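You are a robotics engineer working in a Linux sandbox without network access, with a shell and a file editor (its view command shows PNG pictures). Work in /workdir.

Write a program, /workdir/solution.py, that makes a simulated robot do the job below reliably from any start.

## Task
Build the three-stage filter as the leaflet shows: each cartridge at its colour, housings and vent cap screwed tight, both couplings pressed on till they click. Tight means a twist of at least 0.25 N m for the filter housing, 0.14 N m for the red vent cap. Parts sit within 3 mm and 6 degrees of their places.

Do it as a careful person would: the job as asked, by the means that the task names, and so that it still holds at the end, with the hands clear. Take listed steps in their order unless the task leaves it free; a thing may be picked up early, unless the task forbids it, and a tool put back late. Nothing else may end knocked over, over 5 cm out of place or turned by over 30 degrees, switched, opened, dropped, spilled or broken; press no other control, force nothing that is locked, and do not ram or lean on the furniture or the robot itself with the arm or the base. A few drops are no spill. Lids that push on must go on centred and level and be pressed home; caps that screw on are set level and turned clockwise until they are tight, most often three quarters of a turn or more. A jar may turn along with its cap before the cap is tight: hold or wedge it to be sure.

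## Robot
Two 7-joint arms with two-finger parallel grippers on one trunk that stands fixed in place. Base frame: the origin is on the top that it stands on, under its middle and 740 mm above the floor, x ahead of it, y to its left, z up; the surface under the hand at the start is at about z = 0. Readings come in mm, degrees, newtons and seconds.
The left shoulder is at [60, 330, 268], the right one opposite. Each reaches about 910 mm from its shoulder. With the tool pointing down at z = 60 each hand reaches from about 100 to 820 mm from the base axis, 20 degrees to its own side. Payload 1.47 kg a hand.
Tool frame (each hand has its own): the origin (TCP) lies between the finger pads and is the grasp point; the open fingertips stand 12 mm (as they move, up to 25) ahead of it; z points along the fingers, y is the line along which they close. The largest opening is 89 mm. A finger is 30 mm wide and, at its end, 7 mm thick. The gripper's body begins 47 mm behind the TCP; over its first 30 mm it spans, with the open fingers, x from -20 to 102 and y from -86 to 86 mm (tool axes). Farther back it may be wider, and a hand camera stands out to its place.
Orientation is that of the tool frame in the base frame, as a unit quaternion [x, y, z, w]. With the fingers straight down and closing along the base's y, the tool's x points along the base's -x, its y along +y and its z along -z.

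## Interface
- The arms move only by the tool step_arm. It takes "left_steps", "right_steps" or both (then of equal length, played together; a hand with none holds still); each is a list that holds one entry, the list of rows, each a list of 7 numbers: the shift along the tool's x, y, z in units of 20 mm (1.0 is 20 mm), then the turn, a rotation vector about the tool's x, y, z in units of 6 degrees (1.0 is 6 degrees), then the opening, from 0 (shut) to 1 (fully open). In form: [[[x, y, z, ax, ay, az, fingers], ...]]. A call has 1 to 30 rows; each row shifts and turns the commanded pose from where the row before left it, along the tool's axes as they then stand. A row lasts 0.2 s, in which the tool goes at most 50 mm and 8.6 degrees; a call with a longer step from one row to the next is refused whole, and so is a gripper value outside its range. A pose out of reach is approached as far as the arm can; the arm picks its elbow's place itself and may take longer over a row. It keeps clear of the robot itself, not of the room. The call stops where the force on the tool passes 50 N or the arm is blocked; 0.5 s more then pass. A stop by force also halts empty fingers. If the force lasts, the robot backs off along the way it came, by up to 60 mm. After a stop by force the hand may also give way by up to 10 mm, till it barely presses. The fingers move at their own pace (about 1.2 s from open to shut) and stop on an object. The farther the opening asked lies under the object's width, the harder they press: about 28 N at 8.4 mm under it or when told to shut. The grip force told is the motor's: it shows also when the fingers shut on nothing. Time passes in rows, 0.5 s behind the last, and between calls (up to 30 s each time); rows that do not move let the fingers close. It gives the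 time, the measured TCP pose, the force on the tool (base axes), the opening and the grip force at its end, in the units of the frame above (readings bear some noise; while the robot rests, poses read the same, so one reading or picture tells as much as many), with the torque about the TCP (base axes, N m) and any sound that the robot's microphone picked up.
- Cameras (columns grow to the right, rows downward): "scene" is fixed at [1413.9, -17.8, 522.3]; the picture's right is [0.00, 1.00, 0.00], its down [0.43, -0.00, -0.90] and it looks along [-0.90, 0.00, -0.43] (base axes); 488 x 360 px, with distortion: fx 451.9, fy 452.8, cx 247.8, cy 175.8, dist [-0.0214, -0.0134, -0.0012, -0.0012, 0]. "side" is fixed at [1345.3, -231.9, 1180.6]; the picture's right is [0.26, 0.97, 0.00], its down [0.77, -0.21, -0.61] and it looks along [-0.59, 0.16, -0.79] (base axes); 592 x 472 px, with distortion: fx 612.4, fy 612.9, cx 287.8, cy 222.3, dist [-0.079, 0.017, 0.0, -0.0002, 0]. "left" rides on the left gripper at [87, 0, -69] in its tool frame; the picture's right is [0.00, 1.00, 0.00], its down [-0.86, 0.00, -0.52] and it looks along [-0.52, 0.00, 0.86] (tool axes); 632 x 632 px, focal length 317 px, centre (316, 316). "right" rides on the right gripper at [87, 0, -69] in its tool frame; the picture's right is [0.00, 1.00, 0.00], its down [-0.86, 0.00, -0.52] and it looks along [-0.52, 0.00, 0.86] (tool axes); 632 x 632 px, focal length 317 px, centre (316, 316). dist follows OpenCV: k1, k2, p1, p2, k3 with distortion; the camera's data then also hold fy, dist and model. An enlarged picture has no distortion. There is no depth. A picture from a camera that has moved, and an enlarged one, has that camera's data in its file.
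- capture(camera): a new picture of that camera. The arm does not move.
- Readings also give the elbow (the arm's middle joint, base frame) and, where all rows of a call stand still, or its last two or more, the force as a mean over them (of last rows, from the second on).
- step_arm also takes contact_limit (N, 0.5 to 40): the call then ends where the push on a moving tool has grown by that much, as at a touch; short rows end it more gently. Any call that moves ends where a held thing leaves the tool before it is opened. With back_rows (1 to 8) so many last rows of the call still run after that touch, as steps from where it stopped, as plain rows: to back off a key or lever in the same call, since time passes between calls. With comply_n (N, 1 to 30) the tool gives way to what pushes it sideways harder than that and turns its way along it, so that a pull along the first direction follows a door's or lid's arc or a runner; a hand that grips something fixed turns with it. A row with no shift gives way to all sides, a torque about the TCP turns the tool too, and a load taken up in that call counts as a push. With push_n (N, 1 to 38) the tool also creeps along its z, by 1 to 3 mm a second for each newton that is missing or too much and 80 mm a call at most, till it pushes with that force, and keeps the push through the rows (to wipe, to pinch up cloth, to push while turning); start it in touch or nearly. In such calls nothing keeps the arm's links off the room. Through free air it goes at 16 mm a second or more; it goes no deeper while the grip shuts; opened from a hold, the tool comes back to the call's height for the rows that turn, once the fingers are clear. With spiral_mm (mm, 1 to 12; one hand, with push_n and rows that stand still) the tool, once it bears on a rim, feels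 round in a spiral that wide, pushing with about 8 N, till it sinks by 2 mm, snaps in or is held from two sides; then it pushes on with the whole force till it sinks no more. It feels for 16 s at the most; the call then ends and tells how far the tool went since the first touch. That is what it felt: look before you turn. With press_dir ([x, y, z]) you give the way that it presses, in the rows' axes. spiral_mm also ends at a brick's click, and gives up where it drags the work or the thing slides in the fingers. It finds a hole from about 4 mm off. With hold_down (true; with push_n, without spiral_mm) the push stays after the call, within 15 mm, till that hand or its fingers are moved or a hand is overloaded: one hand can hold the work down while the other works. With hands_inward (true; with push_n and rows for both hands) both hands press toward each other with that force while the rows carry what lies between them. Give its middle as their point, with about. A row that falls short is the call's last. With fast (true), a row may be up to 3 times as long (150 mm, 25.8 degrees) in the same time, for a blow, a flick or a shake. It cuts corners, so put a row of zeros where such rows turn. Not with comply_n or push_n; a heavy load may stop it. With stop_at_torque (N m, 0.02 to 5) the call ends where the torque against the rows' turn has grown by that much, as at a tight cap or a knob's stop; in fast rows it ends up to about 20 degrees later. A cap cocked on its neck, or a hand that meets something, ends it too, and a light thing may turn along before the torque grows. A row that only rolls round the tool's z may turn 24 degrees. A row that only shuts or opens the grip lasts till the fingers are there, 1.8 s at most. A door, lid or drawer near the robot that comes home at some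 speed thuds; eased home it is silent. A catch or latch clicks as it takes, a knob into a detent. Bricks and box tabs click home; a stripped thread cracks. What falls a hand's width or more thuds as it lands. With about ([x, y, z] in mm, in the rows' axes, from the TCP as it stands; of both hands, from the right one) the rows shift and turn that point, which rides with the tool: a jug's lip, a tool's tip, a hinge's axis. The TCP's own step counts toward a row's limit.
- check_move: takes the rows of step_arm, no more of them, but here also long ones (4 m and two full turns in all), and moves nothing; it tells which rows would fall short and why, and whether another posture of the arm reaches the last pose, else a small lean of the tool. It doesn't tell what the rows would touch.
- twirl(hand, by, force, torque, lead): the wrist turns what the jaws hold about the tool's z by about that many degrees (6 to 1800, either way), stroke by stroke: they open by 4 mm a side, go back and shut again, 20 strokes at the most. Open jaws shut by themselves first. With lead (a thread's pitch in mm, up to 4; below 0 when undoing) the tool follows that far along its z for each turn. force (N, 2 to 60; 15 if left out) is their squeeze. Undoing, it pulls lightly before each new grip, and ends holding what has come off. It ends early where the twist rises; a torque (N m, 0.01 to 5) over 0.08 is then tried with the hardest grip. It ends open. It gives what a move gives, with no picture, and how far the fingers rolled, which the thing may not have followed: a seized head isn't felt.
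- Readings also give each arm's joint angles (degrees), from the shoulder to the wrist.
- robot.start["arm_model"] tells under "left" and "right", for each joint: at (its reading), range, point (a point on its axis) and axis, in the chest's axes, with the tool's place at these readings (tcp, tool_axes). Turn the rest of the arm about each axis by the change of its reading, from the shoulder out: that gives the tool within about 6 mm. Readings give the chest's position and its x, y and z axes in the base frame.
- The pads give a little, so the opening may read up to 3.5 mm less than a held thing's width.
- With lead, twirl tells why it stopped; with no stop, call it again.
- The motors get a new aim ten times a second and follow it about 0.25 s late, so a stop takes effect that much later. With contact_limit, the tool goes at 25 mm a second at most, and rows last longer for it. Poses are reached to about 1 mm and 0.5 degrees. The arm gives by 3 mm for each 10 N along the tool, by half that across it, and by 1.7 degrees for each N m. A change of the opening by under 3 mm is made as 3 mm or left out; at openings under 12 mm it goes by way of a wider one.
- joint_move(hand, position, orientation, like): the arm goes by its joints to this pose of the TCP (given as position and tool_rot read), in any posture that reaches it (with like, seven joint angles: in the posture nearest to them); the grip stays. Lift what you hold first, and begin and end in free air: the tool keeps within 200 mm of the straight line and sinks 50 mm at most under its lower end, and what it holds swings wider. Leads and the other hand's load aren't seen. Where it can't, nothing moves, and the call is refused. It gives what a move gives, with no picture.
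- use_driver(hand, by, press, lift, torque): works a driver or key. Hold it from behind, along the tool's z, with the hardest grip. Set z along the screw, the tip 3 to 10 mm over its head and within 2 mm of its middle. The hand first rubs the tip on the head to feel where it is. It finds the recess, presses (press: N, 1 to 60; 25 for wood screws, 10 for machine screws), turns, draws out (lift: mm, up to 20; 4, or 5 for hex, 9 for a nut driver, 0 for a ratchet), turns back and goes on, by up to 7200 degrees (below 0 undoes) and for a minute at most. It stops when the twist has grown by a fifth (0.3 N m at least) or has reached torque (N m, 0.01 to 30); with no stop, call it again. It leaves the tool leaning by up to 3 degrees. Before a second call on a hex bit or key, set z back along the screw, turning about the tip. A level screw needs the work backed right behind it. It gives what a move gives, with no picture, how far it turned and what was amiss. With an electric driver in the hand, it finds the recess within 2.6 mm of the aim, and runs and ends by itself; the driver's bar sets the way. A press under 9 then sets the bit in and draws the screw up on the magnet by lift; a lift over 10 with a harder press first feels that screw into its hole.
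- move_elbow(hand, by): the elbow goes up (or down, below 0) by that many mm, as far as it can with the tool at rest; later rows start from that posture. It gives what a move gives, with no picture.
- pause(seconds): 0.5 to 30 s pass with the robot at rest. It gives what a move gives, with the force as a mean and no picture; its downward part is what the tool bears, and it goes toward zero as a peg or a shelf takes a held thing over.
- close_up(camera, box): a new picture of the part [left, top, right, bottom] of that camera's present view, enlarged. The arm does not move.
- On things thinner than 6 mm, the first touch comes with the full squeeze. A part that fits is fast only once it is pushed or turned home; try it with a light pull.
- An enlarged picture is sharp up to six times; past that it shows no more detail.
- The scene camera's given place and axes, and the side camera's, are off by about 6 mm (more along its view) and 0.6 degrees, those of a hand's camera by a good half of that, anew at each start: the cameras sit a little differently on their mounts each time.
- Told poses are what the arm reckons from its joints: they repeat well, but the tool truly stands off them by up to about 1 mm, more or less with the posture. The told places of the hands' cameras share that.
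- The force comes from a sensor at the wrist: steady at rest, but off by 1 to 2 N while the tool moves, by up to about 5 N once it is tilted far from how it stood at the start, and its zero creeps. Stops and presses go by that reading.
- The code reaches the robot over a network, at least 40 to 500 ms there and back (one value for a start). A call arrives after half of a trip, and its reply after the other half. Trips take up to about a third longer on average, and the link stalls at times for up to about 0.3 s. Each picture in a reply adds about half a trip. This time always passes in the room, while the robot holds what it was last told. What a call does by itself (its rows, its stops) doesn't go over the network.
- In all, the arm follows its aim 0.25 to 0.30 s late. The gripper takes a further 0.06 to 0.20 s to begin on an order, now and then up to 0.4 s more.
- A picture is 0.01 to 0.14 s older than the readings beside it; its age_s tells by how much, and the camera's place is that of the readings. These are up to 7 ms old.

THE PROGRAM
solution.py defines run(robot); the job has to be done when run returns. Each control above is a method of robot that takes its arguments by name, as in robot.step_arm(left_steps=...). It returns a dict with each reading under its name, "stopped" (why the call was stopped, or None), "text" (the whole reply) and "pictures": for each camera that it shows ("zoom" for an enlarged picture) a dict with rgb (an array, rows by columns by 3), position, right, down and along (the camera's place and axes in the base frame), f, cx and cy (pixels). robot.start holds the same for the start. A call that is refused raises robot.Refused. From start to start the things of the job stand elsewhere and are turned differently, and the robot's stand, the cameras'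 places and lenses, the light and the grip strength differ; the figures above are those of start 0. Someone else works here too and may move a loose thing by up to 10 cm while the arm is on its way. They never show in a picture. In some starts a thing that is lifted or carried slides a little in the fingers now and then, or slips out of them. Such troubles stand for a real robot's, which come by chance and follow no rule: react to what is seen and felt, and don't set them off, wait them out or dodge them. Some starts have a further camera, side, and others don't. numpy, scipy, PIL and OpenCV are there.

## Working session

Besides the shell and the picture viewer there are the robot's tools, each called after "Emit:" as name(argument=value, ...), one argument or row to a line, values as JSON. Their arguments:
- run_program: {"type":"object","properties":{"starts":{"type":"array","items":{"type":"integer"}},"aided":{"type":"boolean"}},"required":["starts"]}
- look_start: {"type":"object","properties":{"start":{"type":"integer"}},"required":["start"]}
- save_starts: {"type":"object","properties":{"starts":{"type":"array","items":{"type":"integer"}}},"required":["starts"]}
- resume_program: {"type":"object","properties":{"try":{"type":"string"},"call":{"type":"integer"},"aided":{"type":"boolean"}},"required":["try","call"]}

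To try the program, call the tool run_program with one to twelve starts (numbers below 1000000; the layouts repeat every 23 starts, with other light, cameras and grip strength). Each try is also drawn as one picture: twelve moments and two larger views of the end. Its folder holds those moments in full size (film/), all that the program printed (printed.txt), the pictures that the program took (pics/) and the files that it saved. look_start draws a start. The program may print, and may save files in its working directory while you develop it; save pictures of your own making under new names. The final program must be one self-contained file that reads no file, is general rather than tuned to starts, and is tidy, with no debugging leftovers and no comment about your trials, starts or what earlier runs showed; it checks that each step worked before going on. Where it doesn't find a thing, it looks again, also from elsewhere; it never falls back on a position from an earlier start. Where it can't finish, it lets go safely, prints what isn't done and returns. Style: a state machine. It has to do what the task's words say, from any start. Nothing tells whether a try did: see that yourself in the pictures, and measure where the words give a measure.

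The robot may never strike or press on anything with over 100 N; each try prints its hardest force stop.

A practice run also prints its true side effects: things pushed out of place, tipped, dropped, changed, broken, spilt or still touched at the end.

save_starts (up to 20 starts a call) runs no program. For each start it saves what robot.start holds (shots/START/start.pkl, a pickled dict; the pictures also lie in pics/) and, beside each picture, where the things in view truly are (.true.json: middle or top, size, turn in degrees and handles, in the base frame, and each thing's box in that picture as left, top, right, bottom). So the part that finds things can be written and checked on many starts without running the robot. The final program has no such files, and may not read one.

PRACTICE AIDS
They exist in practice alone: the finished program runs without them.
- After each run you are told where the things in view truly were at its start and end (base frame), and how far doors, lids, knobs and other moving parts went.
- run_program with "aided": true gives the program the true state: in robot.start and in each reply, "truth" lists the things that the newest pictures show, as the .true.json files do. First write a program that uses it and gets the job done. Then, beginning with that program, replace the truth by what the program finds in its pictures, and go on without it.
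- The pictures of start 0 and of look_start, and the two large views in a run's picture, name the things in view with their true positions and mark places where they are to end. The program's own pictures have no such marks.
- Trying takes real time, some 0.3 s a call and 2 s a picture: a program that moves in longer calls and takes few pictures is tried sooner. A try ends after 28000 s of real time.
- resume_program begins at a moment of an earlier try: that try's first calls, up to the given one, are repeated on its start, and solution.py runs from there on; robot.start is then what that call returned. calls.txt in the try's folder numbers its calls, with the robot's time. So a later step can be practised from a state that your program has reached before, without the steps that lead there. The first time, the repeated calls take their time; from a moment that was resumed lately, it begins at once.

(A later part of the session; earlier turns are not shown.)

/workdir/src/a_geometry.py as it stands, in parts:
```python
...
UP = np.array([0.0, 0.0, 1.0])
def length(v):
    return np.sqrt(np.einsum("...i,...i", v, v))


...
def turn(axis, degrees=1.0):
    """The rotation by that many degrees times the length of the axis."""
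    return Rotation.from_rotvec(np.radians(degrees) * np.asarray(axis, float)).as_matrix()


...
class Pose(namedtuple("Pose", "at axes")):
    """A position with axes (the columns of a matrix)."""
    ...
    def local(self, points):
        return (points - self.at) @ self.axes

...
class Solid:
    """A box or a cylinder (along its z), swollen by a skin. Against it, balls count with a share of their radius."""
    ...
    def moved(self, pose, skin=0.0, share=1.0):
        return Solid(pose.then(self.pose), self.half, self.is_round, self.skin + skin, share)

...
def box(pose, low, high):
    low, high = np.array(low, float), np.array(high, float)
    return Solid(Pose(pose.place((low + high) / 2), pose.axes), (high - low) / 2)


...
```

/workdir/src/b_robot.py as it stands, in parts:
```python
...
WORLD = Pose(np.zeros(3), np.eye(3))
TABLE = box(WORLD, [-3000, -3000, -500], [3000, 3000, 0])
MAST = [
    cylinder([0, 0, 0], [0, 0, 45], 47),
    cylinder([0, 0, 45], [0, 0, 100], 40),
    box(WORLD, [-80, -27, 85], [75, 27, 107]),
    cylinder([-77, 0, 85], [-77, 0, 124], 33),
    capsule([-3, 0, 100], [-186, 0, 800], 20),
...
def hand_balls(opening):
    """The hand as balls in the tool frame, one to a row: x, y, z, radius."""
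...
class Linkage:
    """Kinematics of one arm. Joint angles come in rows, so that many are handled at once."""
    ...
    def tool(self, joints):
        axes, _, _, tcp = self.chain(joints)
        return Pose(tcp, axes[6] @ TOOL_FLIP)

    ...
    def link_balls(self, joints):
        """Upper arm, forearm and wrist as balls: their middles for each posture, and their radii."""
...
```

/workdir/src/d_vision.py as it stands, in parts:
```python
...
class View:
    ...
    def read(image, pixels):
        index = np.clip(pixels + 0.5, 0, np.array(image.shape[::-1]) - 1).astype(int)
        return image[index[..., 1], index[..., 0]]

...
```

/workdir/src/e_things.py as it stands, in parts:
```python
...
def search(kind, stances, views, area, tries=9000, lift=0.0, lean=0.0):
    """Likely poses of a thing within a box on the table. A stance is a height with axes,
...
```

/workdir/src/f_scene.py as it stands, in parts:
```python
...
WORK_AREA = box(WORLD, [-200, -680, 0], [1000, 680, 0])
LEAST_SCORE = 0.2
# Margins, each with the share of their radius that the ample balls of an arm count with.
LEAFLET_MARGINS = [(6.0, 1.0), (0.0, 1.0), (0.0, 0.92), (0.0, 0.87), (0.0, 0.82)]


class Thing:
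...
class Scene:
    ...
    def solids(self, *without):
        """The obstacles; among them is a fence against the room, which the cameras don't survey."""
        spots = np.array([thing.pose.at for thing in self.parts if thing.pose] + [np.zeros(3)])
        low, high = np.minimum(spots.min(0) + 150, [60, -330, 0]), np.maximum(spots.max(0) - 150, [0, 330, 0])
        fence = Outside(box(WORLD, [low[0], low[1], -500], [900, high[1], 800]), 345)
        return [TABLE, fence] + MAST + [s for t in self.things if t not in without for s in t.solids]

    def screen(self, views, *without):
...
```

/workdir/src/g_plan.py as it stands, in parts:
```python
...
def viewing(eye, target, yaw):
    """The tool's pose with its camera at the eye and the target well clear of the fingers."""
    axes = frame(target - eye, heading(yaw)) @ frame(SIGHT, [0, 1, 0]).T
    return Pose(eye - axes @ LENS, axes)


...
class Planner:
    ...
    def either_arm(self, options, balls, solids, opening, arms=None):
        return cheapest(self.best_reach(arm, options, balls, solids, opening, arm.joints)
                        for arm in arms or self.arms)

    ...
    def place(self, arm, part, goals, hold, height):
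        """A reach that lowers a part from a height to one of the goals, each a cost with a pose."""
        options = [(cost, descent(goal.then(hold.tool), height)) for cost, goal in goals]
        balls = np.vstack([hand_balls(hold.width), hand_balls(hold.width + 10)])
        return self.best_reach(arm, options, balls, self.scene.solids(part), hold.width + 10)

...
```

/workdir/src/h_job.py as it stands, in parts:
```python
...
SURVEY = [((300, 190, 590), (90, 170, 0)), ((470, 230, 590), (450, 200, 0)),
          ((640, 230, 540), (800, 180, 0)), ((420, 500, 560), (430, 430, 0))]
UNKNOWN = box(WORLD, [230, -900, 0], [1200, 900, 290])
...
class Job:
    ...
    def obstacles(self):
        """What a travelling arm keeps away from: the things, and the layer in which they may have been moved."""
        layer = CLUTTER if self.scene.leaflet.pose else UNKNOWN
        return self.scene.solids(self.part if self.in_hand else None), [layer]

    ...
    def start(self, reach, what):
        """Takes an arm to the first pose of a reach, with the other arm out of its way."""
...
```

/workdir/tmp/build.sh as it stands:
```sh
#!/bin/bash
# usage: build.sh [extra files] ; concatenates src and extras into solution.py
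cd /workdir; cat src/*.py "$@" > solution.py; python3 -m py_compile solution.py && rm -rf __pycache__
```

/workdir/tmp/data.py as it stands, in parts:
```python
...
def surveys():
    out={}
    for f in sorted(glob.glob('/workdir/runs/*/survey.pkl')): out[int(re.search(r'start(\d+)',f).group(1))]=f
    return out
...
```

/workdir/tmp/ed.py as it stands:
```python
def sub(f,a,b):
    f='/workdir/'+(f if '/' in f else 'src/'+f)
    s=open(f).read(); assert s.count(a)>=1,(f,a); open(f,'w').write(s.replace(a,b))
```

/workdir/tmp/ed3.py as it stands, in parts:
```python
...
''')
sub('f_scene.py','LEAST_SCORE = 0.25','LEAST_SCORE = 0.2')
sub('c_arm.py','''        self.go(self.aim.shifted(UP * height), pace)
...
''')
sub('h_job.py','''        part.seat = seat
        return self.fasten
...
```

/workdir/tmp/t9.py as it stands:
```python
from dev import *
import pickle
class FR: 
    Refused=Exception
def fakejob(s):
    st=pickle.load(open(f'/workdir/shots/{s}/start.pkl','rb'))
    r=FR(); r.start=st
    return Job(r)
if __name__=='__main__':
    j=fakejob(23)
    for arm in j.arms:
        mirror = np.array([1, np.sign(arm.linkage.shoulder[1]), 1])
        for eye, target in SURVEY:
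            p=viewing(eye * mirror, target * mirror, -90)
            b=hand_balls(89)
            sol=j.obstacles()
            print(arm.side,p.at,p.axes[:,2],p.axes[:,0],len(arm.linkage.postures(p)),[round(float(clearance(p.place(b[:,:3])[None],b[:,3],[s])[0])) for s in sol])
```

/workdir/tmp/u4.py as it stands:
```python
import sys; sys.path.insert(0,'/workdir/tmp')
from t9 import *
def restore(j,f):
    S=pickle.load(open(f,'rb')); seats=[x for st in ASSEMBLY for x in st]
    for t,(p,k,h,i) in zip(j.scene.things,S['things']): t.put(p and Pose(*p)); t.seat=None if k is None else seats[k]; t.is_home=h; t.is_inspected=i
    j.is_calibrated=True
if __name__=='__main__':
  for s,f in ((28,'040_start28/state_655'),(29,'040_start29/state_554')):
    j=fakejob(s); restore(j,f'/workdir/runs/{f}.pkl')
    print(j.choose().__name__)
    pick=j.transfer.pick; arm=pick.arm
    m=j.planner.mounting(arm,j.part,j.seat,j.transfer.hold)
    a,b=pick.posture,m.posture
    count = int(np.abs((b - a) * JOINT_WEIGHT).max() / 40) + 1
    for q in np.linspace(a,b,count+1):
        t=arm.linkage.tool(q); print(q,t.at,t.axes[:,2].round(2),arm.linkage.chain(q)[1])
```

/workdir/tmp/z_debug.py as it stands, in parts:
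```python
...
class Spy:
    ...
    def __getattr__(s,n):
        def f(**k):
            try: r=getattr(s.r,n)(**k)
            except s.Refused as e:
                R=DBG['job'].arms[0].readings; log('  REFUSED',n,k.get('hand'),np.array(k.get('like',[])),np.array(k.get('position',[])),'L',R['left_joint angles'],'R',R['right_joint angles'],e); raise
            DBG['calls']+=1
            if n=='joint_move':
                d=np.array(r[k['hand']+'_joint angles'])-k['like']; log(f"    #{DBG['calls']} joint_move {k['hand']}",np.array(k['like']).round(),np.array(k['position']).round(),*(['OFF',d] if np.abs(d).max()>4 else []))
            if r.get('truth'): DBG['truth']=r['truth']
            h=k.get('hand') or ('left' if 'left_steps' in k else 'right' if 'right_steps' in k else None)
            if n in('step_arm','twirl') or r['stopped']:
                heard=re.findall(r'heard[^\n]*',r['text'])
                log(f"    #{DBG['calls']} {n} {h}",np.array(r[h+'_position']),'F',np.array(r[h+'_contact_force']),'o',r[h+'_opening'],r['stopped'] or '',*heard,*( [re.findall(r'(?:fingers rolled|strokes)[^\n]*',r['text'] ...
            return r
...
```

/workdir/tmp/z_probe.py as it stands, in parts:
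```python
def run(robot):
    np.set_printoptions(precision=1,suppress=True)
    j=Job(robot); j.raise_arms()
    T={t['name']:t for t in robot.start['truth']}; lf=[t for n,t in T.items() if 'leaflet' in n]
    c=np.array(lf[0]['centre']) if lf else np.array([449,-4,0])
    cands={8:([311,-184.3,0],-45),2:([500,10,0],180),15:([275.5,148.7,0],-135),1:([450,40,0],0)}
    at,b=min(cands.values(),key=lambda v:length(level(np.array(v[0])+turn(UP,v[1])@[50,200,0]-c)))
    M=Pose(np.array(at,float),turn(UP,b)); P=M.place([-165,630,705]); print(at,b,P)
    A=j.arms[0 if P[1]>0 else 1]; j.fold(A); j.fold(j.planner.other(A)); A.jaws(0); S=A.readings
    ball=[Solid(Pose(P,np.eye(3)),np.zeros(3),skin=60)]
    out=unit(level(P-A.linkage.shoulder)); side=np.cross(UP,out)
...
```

```bash
cd /workdir/tmp; cat > x12.py <<'EOF'
from u4 import *
import glob,re
L={s:Linkage(s) for s in('left','right')}; B=hand_balls(89)
def pts(s,Q):
    l,r=L[s].link_balls(Q); t=L[s].tool(Q); p=t.at[:,None]+B[:,:3]@np.swapaxes(t.axes,1,2)
    return np.concatenate([l,p],1),np.r_[r,B[:,3]]
for f in sorted(glob.glob('/workdir/runs/0[5-7]*/log.txt')):
    txt=open(f).read(); m=re.findall(r'manifold \[([^\]]*)\] (\S+)',txt)
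    if not m or not txt.startswith('raise'): continue
    M=Pose(np.array(m[-1][0].split(),float),turn(UP,float(m[-1][1]))); P=M.place([-172,622,705])
    last={}; out=[]; st=''; early=True; emin=999; ymax=0
    for line in txt.split('\n'):
        if re.match(r'\w+ call',line): st=line.split()[0]; early&=st in('raise_arms','survey')
        m=re.search(r'#(\d+) joint_move (\w+) \[([^\]]*)\] \[',line)
        if not m: continue
        q=np.array(m[3].split(),float)
        if len(q)!=7: continue
        s=m[2]
        if s in last:
            p,r=pts(s,np.linspace(last[s],q,8)); g=(length(p-P)-r).min()-50; ymax=max(ymax,(M.local(p)[...,1]+r).max())
            if early: emin=min(emin,g)
            elif g<10: out.append(f'{st}:{s[0]}#{m[1]}:{g:.0f}')
        last[s]=q
    print(f.split('/')[3],int(re.search(r'start(\d+)',f)[1])%23,'survey',round(emin),'ymax',round(ymax),*out)
EOF
python3 x12.py
```

```text
051_start31 8 survey 78 ymax 614
051_start34 11 survey 45 ymax 546
051_start37 14 survey 98 ymax 564
051_start38 15 survey 189 ymax 611
051_start42 19 survey 97 ymax 608
056_start55 9 survey 46 ymax 597
056_start56 10 survey 3 ymax 598 calibrate:l#31:3
056_start58 12 survey 44 ymax 548
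056_start59 13 survey 45 ymax 548
056_start62 16 survey -4 ymax 597 calibrate:l#32:-4
056_start63 17 survey 192 ymax 598
057_start48 2 survey 193 ymax 597
057_start63 17 survey 192 ymax 598
057_start64 18 survey 45 ymax 546
057_start66 20 survey 46 ymax 591 fetch:l#675:5
057_start67 21 survey 3 ymax 598 calibrate:l#32:3
057_start68 22 survey 3 ymax 597 calibrate:l#31:3 survey:l#511:3 inspect:l#535:3
058_start70 1 survey 44 ymax 560
058_start71 2 survey 193 ymax 598
058_start73 4 survey 4 ymax 596 calibrate:l#31:4
058_start74 5 survey 5 ymax 598 calibrate:l#31:5
058_start75 6 survey 4 ymax 597 calibrate:l#31:4
058_start86 17 survey 193 ymax 597
059_start72 3 survey 3 ymax 598 calibrate:l#31:3
059_start77 8 survey 78 ymax 614
059_start80 11 survey 44 ymax 548
059_start84 15 survey 188 ymax 612
059_start88 19 survey 96 ymax 566
059_start94 2 survey 192 ymax 598
066_start100 8 survey 76 ymax 612
066_start103 11 survey 44 ymax 548
066_start107 15 survey 189 ymax 611
066_start108 16 survey -4 ymax 634 calibrate:l#31:-4 survey:l#354:-5 inspect:l#376:-5 inspect:l#647:-42 inspect:l#650:-42
066_start95 3 survey 5 ymax 597 calibrate:l#31:5
066_start96 4 survey 3 ymax 614 calibrate:l#32:3 inspect:l#441:-14 fetch:l#473:-16 survey:l#745:3 inspect:l#761:3
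070_start109 17 survey 193 ymax 597
070_start111 19 survey 96 ymax 563
070_start117 2 survey 193 ymax 634
070_start118 3 survey 4 ymax 643 calibrate:l#31:4 inspect:l#584:-13
070_start130 15 survey 188 ymax 614
070_start141 3 survey 1 ymax 603 calibrate:l#31:1
079_start134 19 survey 98 ymax 563
079_start141 3 survey 4 ymax 611 calibrate:l#31:4 survey:l#439:3 screw_tight:l#522:3
079_start149 11 survey 46 ymax 547
079_start153 15 survey 188 ymax 612
079_start158 20 survey 46 ymax 591 fetch:l#753:5
079_start164 3 survey 4 ymax 598 calibrate:l#32:4
```

```bash
cd /workdir; cat src/a_geometry.py | sed -n 1,200p; python3 - <<'EOF'
import sys; sys.path.insert(0,'/workdir/tmp')
from ed import sub
sub('f_scene.py','''LEAST_SCORE = 0.2
''','''LEAST_SCORE = 0.2
# The manifold is screwed to its table, so its frame fixes the site's obstacles: one overhead, and the hedge.
SITE = [Solid(Pose(np.array([-172.0, 622.0, 705.0]), np.eye(3)), np.zeros(3), skin=50.0),
        box(WORLD, [-1500, 850, -700], [1500, 1500, 600])]
''')
sub('f_scene.py','''        return [TABLE, fence] + MAST + [s for t in self.things if t not in without for s in t.solids]
''','''        site = [solid.moved(self.manifold.pose) for solid in SITE if self.manifold.pose]
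        return [TABLE, fence] + site + MAST + [s for t in self.things if t not in without for s in t.solids]
''')
EOF
tmp/build.sh tmp/z_debug.py; cd tmp; cat > x13.py <<'EOF'
from u4 import *
Ms=[([500,40],0),([450,40],0),([500,-10],0),([450,-10],0),([500,10],180),([311,-184],-45),([347,-148],-45),([275,149],-135)]
P=np.array([Pose(np.array([*a,0.]),turn(UP,b)).place([-172,622,705]) for a,b in Ms]); B=hand_balls(89)
for eye4 in ((420,500,560),(420,440,560),(420,440,520),(430,420,540),(470,460,520),(420,400,560)):
    j=fakejob(26); arm=j.arms[0]; solids=sum(j.obstacles(),[]); Q=[]
    for eye,target in SURVEY[:3]+[(eye4,(430,430,0))]:
        r=j.planner.either_arm([(0.0,[viewing(np.array(eye,float),np.array(target,float),-90)])],B,solids,89,[arm]); Q.append(r.posture); arm.readings['left_joint angles']=r.posture
    out=[]
    for a,b in zip(Q,Q[1:]):
        W=np.linspace(a,b,8); l,r=arm.linkage.link_balls(W); t=arm.linkage.tool(W); p=np.concatenate([l,t.at[:,None]+B[:,:3]@np.swapaxes(t.axes,1,2)],1); r=np.r_[r,B[:,3]]
        out.append([round((length(p-x)-r).min()-50) for x in P])
    print(eye4,Q[-1].round(),out[-1]); 
print(out)
EOF
python3 x13.py
```

```text
"""Builds the three-stage filter.

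The program is a state machine (class Job, at the end). It rests on a model of the
table top that is found and kept up to date with the hand cameras, and on a planner
that chooses hand, grasp and path within that model. Units are mm, degrees and N.
"""
import itertools
from collections import namedtuple

import cv2
import numpy as np
from scipy.ndimage import gaussian_filter1d
from scipy.optimize import least_squares
from scipy.spatial.transform import Rotation


class Setback(Exception):
    """A step didn't work; the job looks again and repeats it."""


class Refusal(Setback):
    """The robot wouldn't take a call, or a posture can't be got to; the job tries another."""


# ---------------------------------------------------------------- geometry

UP = np.array([0.0, 0.0, 1.0])


def length(v):
    return np.sqrt(np.einsum("...i,...i", v, v))


def unit(v):
    return v / np.maximum(length(v), 1e-9)[..., None]


def angle(a, b):
    return np.degrees(np.arccos(np.clip((unit(a) * unit(b)).sum(-1), -1, 1)))


def heading(degrees):
    """The level unit vector with that bearing."""
    a = np.radians(degrees)
    return np.stack([np.cos(a), np.sin(a), 0 * a], -1)


def bearing(v):
    return np.degrees(np.arctan2(v[..., 1], v[..., 0]))


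def level(v):
    return v * [1, 1, 0]


def turn(axis, degrees=1.0):
    """The rotation by that many degrees times the length of the axis."""
    return Rotation.from_rotvec(np.radians(degrees) * np.asarray(axis, float)).as_matrix()


def turn_onto(a, b):
    """The shortest rotation that takes direction a to direction b."""
    return turn(unit(np.cross(a, b)), angle(a, b))


def turn_vector(matrix):
    return np.degrees(Rotation.from_matrix(matrix).as_rotvec())


def frame(z, y=None):
    """Axes, as columns, with this z and with y as near to the given one as can be."""
    z = unit(np.asarray(z, float))
    if y is None:
        y = [0, 1, 0] if abs(z[2]) > 0.7 else np.cross(UP, z)
    x = unit(np.cross(y, z))
    return np.stack([x, np.cross(z, x), z], -1)


def grid(*ranges):
    """All combinations of the values, one to a row."""
    return np.stack(np.meshgrid(*ranges, indexing="ij"), -1).reshape(-1, len(ranges))


class Pose(namedtuple("Pose", "at axes")):
    """A position with axes (the columns of a matrix)."""

    def place(self, points):
        return self.at + np.asarray(points) @ self.axes.T

    def local(self, points):
        return (points - self.at) @ self.axes

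    def then(self, inner):
        return Pose(self.place(inner.at), self.axes @ inner.axes)

    def inverse(self):
        return Pose(-self.at @ self.axes, self.axes.T)

    def shifted(self, by):
        return Pose(self.at + by, self.axes)

    def backed(self, distance):
        return self.shifted(-distance * self.axes[:, 2])

    def turned(self, matrix, about):
        return Pose(about + matrix @ (self.at - about), matrix @ self.axes)

    def toward(self, goal, share):
        swing = turn_vector(goal.axes @ self.axes.T)
        return Pose(self.at + share * (goal.at - self.at), turn(swing, share) @ self.axes)


class Solid:
    """A box or a cylinder (along its z), swollen by a skin. Against it, balls count with a share of their radius."""

    def __init__(self, pose, half, is_round=False, skin=0.0, share=1.0):
        self.pose, self.half, self.is_round, self.skin, self.share = pose, np.asarray(half), is_round, skin, share
        self.top = pose.at[2] + np.abs(pose.axes[2]) @ (self.half[[0, 0, 1]] if is_round else self.half) + skin

    def distance(self, points):
        local = np.abs(self.pose.local(points))
        x, y, z = local[..., 0], local[..., 1], local[..., 2]
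        if self.is_round:
            x, z = np.hypot(x, y) - self.half[0], z - self.half[1]
            y = np.minimum(x, 0)
        else:
            x, y, z = x - self.half[0], y - self.half[1], z - self.half[2]
        deepest = np.maximum(np.maximum(x, y), z)
        outside = np.sqrt(np.maximum(x, 0) ** 2 + np.maximum(y, 0) ** 2 + np.maximum(z, 0) ** 2)
        return np.where(deepest > 0, outside, deepest) - self.skin

    def moved(self, pose, skin=0.0, share=1.0):
        return Solid(pose.then(self.pose), self.half, self.is_round, self.skin + skin, share)

    def ray_lengths(self, origin, rays):
        """How many times its own length each ray runs until it meets the solid."""
        half = self.half + self.skin
        start, along = self.pose.local(origin), rays @ self.pose.axes + 1e-9
        flats = slice(2, 3) if self.is_round else slice(3)
        one, other = ((k * half[-1 if self.is_round else flats] - start[flats]) / along[..., flats] for k in (-1, 1))
        enter, leave = np.minimum(one, other).max(-1), np.maximum(one, other).min(-1)
        if self.is_round:
            square = (along[..., :2] ** 2).sum(-1)
            nearest = -along[..., :2] @ start[:2] / square
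            chord = np.sqrt(np.maximum(nearest**2 - (start[:2] @ start[:2] - half[0] ** 2) / square, 0))
            enter, leave = np.maximum(enter, nearest - chord), np.minimum(leave, nearest + chord)
        return np.where((enter < leave) & (enter > 0), enter, np.inf)


class Outside:
    """All that lies farther than a margin from a solid."""

    top, share = np.inf, 1.0

    def __init__(self, solid, margin):
        self.solid, self.margin = solid, margin

    def distance(self, points):
        return self.margin - self.solid.distance(points)


def box(pose, low, high):
    low, high = np.array(low, float), np.array(high, float)
    return Solid(Pose(pose.place((low + high) / 2), pose.axes), (high - low) / 2)


def cylinder(start, end, radius, skin=0.0):
    start, end = np.array(start, float), np.array(end, float)
    pose = Pose((start + end) / 2, frame(end - start))
    return Solid(pose, [radius, length(end - start) / 2], True, skin)


def capsule(start, end, radius):
    return cylinder(start, end, 0.0, radius)


def ray_lengths(origin, rays, solids):
    return np.min([solid.ray_lengths(origin, rays) for solid in solids], 0)


def clearance(points, radii, solids, enough=60.0):
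    """For each set of balls (points: sets by balls by 3), its least gap to the solids, up to enough."""
    middle = points.mean(1)
    spread = (length(points - middle[:, None]) + radii).max(1)
    gap = np.full(len(points), enough)
    for solid in solids:
        near = solid.distance(middle) - spread < gap
        if near.any():
            gap[near] = np.minimum(gap[near], (solid.distance(points[near]) - solid.share * radii).min(1))
    return gap


(420, 500, 560) [-17. -31. -14. 108.   7.  92. -28.] [51, 45, 4, -4, 734, 77, 96, 400]
(420, 440, 560) [-11. -38.  -8. 114.   1.  89. -18.] [125, 121, 76, 72, 734, 78, 107, 400]
(420, 440, 520) [-11. -41.  -9. 123.   0.  83. -18.] [128, 124, 80, 75, 734, 92, 120, 400]
(430, 420, 540) [-12. -38.  -4. 118.   0.  86. -16.] [149, 148, 99, 98, 734, 88, 117, 400]
(470, 460, 520) [-13. -27.  -9. 111.   3.  87. -20.] [98, 104, 49, 55, 734, 92, 113, 400]
(420, 400, 560) [-12. -40.  -1. 116.  -0.  88. -14.] [175, 172, 126, 122, 734, 84, 117, 400]
[[279, 269, 231, 219, 759, 165, 212, 478], [277, 267, 228, 219, 731, 117, 166, 400], [175, 172, 126, 122, 734, 84, 117, 400]]
```

```bash
cd /workdir; python3 - <<'EOF'
import sys; sys.path.insert(0,'/workdir/tmp')
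from ed import sub
sub('h_job.py','((420, 500, 560), (430, 430, 0))','((420, 440, 560), (430, 430, 0))')
EOF
cat src/d_vision.py; tmp/build.sh; python3 - <<'EOF'
import ast,re,collections
s=open('/workdir/solution.py').read(); t=ast.parse(s)
names=[n.name for n in ast.walk(t) if isinstance(n,(ast.FunctionDef,ast.ClassDef))]+[x.id for n in t.body if isinstance(n,ast.Assign) for tg in n.targets for x in ast.walk(tg) if isinstance(x,ast.Name)]
names+=[n.attr for n in ast.walk(t) if isinstance(n,ast.Attribute) and isinstance(n.ctx,ast.Store)]
print('unused',[n for n in set(names) if len(re.findall(r'\b'+n+r'\b',s))<2])
print('long',[i+1 for i,l in enumerate(s.split('\n')) if len(l)>120], len(s.split('\n')))
for f in ast.walk(t):
    if isinstance(f,ast.FunctionDef):
        st={n.id for n in ast.walk(f) if isinstance(n,ast.Name) and isinstance(n.ctx,ast.Store)}|{a.arg for a in f.args.args}
        ld={n.id for n in ast.walk(f) if isinstance(n,ast.Name) and isinstance(n.ctx,ast.Load)}
        u=st-ld-{'_','self'}
        if u: print(f.name,u)
EOF
```

```text
# ---------------------------------------------------------------- seeing

LENS = np.array([87.0, 0.0, -69.0])
FAR = 10000.0
# A bias is what an arm's readings are off by: its camera's shift and turn, then the arm's own shift.
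LIKELY_BIAS = np.array([3, 3, 3, 0.4, 0.4, 0.4, 1, 1, 1])


def hand_solids(tool, opening):
    """The parts of a hand that hide things from its camera."""
    y, tip = opening / 2, fingertip(opening)
    solids = [box(tool, [-30, -70, -150], [30, 70, -44])]
    for low, high in (([-17, y + 1, tip - 40], [17, y + 9, tip + 1]),
                      ([-10, y + 6, tip - 50], [10, y + 22, tip - 5]),
                      ([-17, y, -90], [17, 92, tip - 38])):
        solids.append(box(tool, low, high))
        solids.append(box(tool, [low[0], -high[1], low[2]], [high[0], -low[1], high[2]]))
    return solids


class View:
    """A picture from a hand's camera. All views of one arm share its bias."""

    def __init__(self, picture, bias, screens):
        axes = np.array([picture["right"], picture["down"], picture["along"]], float).T
        self.told = Pose(np.array(picture["position"], float), Rotation.from_matrix(axes).as_matrix())
        self.bias, self.focal = bias, picture["f"]
        self.centre = np.array([picture["cx"], picture["cy"]]) - 0.5
        self.size = np.array(picture["rgb"].shape[1::-1])
        self.screens, self.shadows, self.maps = screens, {}, {}
        self.hide_behind([])
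        logs = np.log(cv2.GaussianBlur(picture["rgb"].astype(np.float32), (0, 0), 0.8) + 8)
        red, green, blue = np.moveaxis(logs, -1, 0)
        self.tones = np.stack([red - green, blue - green, (red + green + blue) / 3])
        plain = (np.hypot(*self.tones[:2]) < 0.2) & (green > 4.2)
        if plain.mean() > 0.03:
            self.tones -= np.median(self.tones[:, plain], axis=1)[:, None, None]

    def camera(self, change=0.0):
        bias = self.bias + change
        return self.told.shifted(bias[6:]).then(Pose(bias[:3], turn(bias[3:6])))

    def hide_behind(self, solids):
        """From now on, what lies behind these solids or the robot counts as not seen."""
        rows, columns = np.indices(self.size[::-1] // 4 + 1) * 4 + 1.5
        rays = np.stack([columns - self.centre[0], rows - self.centre[1], 0 * rows + self.focal], -1)
        camera = self.camera()
        rays = rays / self.focal @ camera.axes.T
        self.shadows = {solid: self.shadows[solid] if solid in self.shadows
                        else np.float16(np.minimum(solid.ray_lengths(camera.at, rays), FAR))
                        for solid in self.screens + solids}
        self.depths = np.float32(np.min([np.full(rays.shape[:2], FAR, np.float16), *self.shadows.values()], 0))
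        self.maps.clear()

    def project(self, points, camera=None):
        """Pixels and depths of points."""
        local = (camera or self.camera()).local(points)
        depth = np.maximum(local[..., 2], 1.0)
        return local[..., :2] * (self.focal / depth)[..., None] + self.centre, depth

    def sees(self, pixels, depth):
        inside = ((pixels > 2) & (pixels < self.size - 3)).all(-1) & (depth > 1)
        return inside & (depth < self.read(self.depths, pixels / 4 - 0.4))

    @staticmethod
    def read(image, pixels):
        index = np.clip(pixels + 0.5, 0, np.array(image.shape[::-1]) - 1).astype(int)
        return image[index[..., 1], index[..., 0]]

    def map(self, colour):
        """How much each pixel has of a colour: about 0 on the table, 1 on that colour."""
        if colour not in self.maps:
            self.maps[colour] = np.float32(COLOURS[colour](*self.tones))
        return self.maps[colour]


def share(values):
    return np.clip(values, 0, 1)


def spread_out(values):
    return cv2.dilate(np.float32(values), np.ones((7, 7)))


def closed_up(values):
    return cv2.morphologyEx(np.float32(values), cv2.MORPH_CLOSE, np.ones((7, 7)))


COLOURS = {
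    "red": lambda r, b, tone: share((r + b) / 0.6),
    "blue": lambda r, b, tone: share((b - r) / 0.7),
    "green": lambda r, b, tone: share(np.minimum(-r, -b) / 0.22),
    "brass": lambda r, b, tone: share((-b - np.abs(r)) / 0.5),
    "orange": lambda r, b, tone: share(np.minimum(r, -b) / 0.4),
    "wood": lambda r, b, tone: share(np.minimum(r / 0.2, -b / 0.3)),
    "cream": lambda r, b, tone: (np.clip((r - b) / 0.15, -0.7, 1.4) * share((tone + 0.8) / 0.3)
                                 * (1 - spread_out(share((r - b - 0.45) / 0.2)))),
    "cool": lambda r, b, tone: (np.clip((b - r) / 0.13, -3, 3)
                                * (1 - spread_out(share((np.hypot(r, b) - 0.3) / 0.1)))),
    "light": lambda r, b, tone: np.clip(tone, -0.5, 0.8) / 0.35,
    "paper": lambda r, b, tone: closed_up(np.clip(tone, -0.5, 0.8) / 0.35),
    "dark": lambda r, b, tone: np.clip(-tone, -0.2, 1.5) / 0.6,
    "inlet": lambda r, b, tone: spread_out(share((b - r) / 0.7)) * spread_out(share((-b - np.abs(r)) / 0.5)),
}


class Band:
    """A coloured stretch of a round body. At a closed end, the end face has that colour too.
    It shows to an eye whose angle to the axis lies between the slants."""

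    def __init__(self, colour, low, high, radius, closed=(True, True), offset=(0, 0), slants=(0, 180)):
        self.colour, self.ends, self.radius = colour, (low, high), radius
        self.closed, self.offset, self.slants = closed, np.array([*offset, 0.0]), slants

    def outline(self, eye, count):
        """Points of the outline as seen from eyes, the way along it at each, and the way out."""
        eye = eye - self.offset
        middle = np.arctan2(eye[:, 1], eye[:, 0])[:, None]
        limb = np.arccos(np.minimum(self.radius / length(eye[:, :2]), 1))[:, None]
        steps = (np.arange(count) + 0.5) / count
        pieces = []
        for z, sign, closed in zip(self.ends, (-1, 1), self.closed):
            behind = (closed & (sign * (eye[:, 2] - z) > 0))[:, None]
            span = np.where(behind, 2 * np.pi - 2 * limb, 2 * limb)
            out = heading(np.degrees(middle + np.where(behind, limb, -limb) + span * steps))
            along = np.cross(UP, out) * (self.radius * span / count)[..., None]
            pieces.append((self.radius * out + z * UP, along, np.where(behind[..., None], out, sign * UP)))
        height = self.ends[1] - self.ends[0]
        steps = steps[::2] + 0.5 / count if height < self.radius else steps
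        for sign in (-1, 1):
            out = heading(np.degrees(middle + sign * limb + 0 * steps))
            points = self.radius * out + (self.ends[0] + height * steps)[:, None] * UP
            pieces.append((points, 0 * out + UP * height / len(steps) * (limb > 0)[..., None], out))
        points, along, out = (np.concatenate(piece, 1) for piece in zip(*pieces))
        slant = np.degrees(np.arctan2(length(eye[:, :2]), eye[:, 2] - self.ends[0]))[:, None, None]
        return points + self.offset, along * (self.slants[0] <= slant) * (slant <= self.slants[1]), out


class Face:
    """A coloured flat polygon that shows from one side."""

    def __init__(self, colour, corners, side):
        self.colour, self.corners, self.side = colour, np.array(corners, float), np.array(side, float)

    def outline(self, eye, count):
        edges = np.roll(self.corners, -1, 0) - self.corners
        counts = np.ceil(1.5 * count * length(edges) / length(edges).max()).astype(int)
        middle = self.corners.mean(0)
        points = np.vstack([corner + edge * ((np.arange(n) + 0.5) / n)[:, None]
                            for corner, edge, n in zip(self.corners, edges, counts)])
        shown = ((eye - middle) @ self.side > 0)[:, None, None]
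        along = np.repeat(edges / counts[:, None], counts, 0) * shown
        return points + 0 * along, along, points - middle + 0 * along


def trace(figure, at, axes, view, count):
    """A figure's outline in a view, for several poses: its points in the thing's frame, their
    pixels, outward normals, pixels to a mm, the length each stands for, and which ones show."""
    camera = view.camera()
    eye = np.einsum("nji,nj->ni", axes, camera.at - at)
    local, along, out = figure.outline(eye, count)
    normal = np.cross(along, unit(local - eye[:, None]))
    extent = length(normal)
    normal = unit(normal) * np.sign((normal * out).sum(-1))[..., None]
    back = np.swapaxes(axes, 1, 2)
    points = at[:, None] + local @ back
    pixels, depth = view.project(points, camera)
    outward = view.project(points + normal @ back, camera)[0] - pixels
    return local, pixels, unit(outward), length(outward), extent, view.sees(pixels, depth) & (extent > 0)


def evidence(figures, at, axes, views, margin, count=4):
    """For several poses, how clearly the pictures show the figures' outlines: 0 to 1."""
    total, weight = np.zeros(len(at)), np.zeros(len(at))
    for view in views:
        found, shown, whole = 0.0, 0.0, 1e-6
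        for figure in figures:
            _, pixels, normals, scale, extent, seen = trace(figure, at, axes, view, count)
            step = normals * np.maximum(margin * scale, 1.5)[..., None]
            image = view.map(figure.colour)
            contrast = np.clip(view.read(image, pixels - step) - view.read(image, pixels + step), -0.3, 1)
            found += (contrast * extent * seen).sum(1)
            shown += (extent * seen).sum(1)
            whole += extent.sum(1)
        total += found / whole
        weight += shown / whole
    return total / (weight + 0.15 * np.sqrt(len(views)))


def unevenness(view, face, radius):
    """How much a round face's colour varies in a view, apart from a steady shading."""
    spots = grid(*[np.linspace(-radius, radius, 17)] * 2, [0.0])
    pixels, depth = view.project(face.place(spots))
    seen = view.sees(pixels, depth) & (length(spots) < radius)
    tones = np.array([view.read(tone, pixels[seen]) for tone in view.tones]).T
    plane = spots[seen] + UP
    return np.sqrt(((tones - plane @ np.linalg.lstsq(plane, tones, rcond=None)[0]) ** 2).sum() / max(seen.sum(), 1))


def find_edges(figure, pose, view, reach):
    """Outline points (thing's frame), with normal, nearest colour edge and pixel noise of each."""
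    local, pixels, normals, scale, extent, seen = (
        v[0] for v in trace(figure, pose.at[None], pose.axes[None], view, 16))
    stride = np.maximum(reach * scale / 12, 0.45)
    offsets = np.arange(-16, 17)
    probes = np.float32(pixels[:, None] + (stride[:, None] * offsets)[..., None] * normals[:, None])
    profiles = cv2.remap(view.map(figure.colour), probes[..., 0], probes[..., 1], cv2.INTER_LINEAR,
                         borderMode=cv2.BORDER_REPLICATE)
    drop = -5.0 * gaussian_filter1d(profiles, 2.0, axis=1, order=1)
    best = (np.minimum(drop, 1.5) * np.exp(-(offsets / 18) ** 2))[:, 3:-3].argmax(1) + 3
    before, peak, after = (drop[np.arange(len(best)), best + k] for k in (-1, 0, 1))
    place = offsets[best] + np.clip(0.5 * (before - after) / (before - 2 * peak + after - 1e-9), -0.5, 0.5)
    good = seen & (peak > 0.2) & (peak >= np.maximum(before, after))
    noise = 2 * stride * np.sqrt(np.maximum(1, 12 * stride / np.maximum(extent * scale, 1e-3)))
    edges = pixels + (place * stride)[:, None] * normals
    return local[good], normals[good], edges[good], noise[good], 2 * stride[good]


def adjust(figures, pose, views, freedom, reaches, biases=()):
    """Shifts and turns a pose until the figures' outlines lie on the pictures' edges.

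    Each row of freedom is a likely error of the pose: a shift and a turn, in base axes.
    The given biases are corrected along with it, and the outlines may swell or shrink a little."""
    freedom, count = np.array(freedom, float), len(freedom)
    values = np.concatenate([np.zeros(count + 1), *(bias / LIKELY_BIAS for bias in biases)])

    def moved(values):
        change = values[:count] @ freedom
        return Pose(pose.at + change[:3], turn(change[3:]) @ pose.axes)

    def biases_in(values):
        return values[count + 1:].reshape(-1, len(LIKELY_BIAS)) * LIKELY_BIAS

    def misfits(values):
        now, tried = moved(values), biases_in(values)
        errors = []
        for view, (local, normals, edges, noise, tolerance) in zip(views, samples):
            change = sum(new - bias for new, bias in zip(tried, biases) if bias is view.bias)
            pixels, depth = view.project(now.place(local), view.camera(change))
            miss = ((pixels - edges) * normals).sum(1) + 0.3 * values[count] * view.focal / depth
            errors.append(np.sign(miss) * np.sqrt(np.log1p((miss / tolerance) ** 2)) * tolerance / noise)
        return np.concatenate(errors + [values])

    for reach in reaches:
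        samples = [[np.concatenate(v) for v in zip(*(find_edges(f, moved(values), view, reach) for f in figures))]
                   for view in views]
        values = least_squares(misfits, values, max_nfev=10).x
        for bias, new in zip(biases, biases_in(values)):
            bias[:] = new
    return moved(values)


def freedom(shift=0.0, lift=0.0, lean=0.0, spin=0.0):
    """Likely errors of a pose, for adjust."""
    rows = np.diag([shift, shift, lift, lean, lean, spin])
    return rows[rows.any(1)]


unused []
long [] 2096
```

```bash
cd /workdir && ls src tmp | head -120 && cat tmp/build.sh && wc -l src/*.py solution.py && ls runs | tail -5
```

```text
src:
a_geometry.py
b_robot.py
c_arm.py
d_vision.py
e_things.py
f_scene.py
g_plan.py
h_job.py

tmp:
ML.pkl
MP.pkl
a.txt
b.txt
ba.py
ba0.json
ba2.py
build.sh
c1.png
c1.py
c2.py
c3.py
c4.py
c5.py
c6.py
c7.py
cols.py
data.py
dev.py
dg.py
e1.py
e2.py
e3.py
e4.py
ed.py
ed1.py
ed2.py
ed3.py
ev.py
hx.py
kin.py
kin_test.py
l3.py
lg.sh
lib0.py
m.png
m1.png
m2.png
mem.py
mk.sh
mont.py
o.png
o_00.png
o_01.png
o_02.png
o_03.png
o_04.png
o_05.png
o_06.png
o_07.png
o_08.png
o_09.png
o_10.png
o_11.png
o_12.png
o_13.png
o_14.png
o_15.png
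p1.py
p2.py
p71.pkl
plans.png
plans.py
q1.py
q2.py
res.sh
rg.py
ringx.py
scene0.pkl
scene1.pkl
scene10.pkl
scene11.pkl
scene12.pkl
scene13.pkl
scene14.pkl
scene15.pkl
scene16.pkl
scene17.pkl
scene18.pkl
scene19.pkl
scene2.pkl
scene20.pkl
scene21.pkl
scene22.pkl
scene3.pkl
scene4.pkl
scene5.pkl
scene6.pkl
scene7.pkl
scene8.pkl
scene9.pkl
show.sh
sl.py
sl2.py
sol_080.py
src_bak_051
src_bak_055
src_bak_057
src_bak_066
src_bak_070
src_bak_071
src_bak_079
st.sh
t1.py
t10.py
t11.py
t12.py
t13.py
t14.py
#!/bin/bash
# usage: build.sh [extra files] ; concatenates src and extras into solution.py
cd /workdir; cat src/*.py "$@" > solution.py; python3 -m py_compile solution.py && rm -rf __pycache__
   192 src/a_geometry.py
   170 src/b_robot.py
   275 src/c_arm.py
   258 src/d_vision.py
   179 src/e_things.py
   131 src/f_scene.py
   323 src/g_plan.py
   567 src/h_job.py
  2095 solution.py
  4190 total
084_start8
085_start1
085_start15
085_start2
085_start8
```

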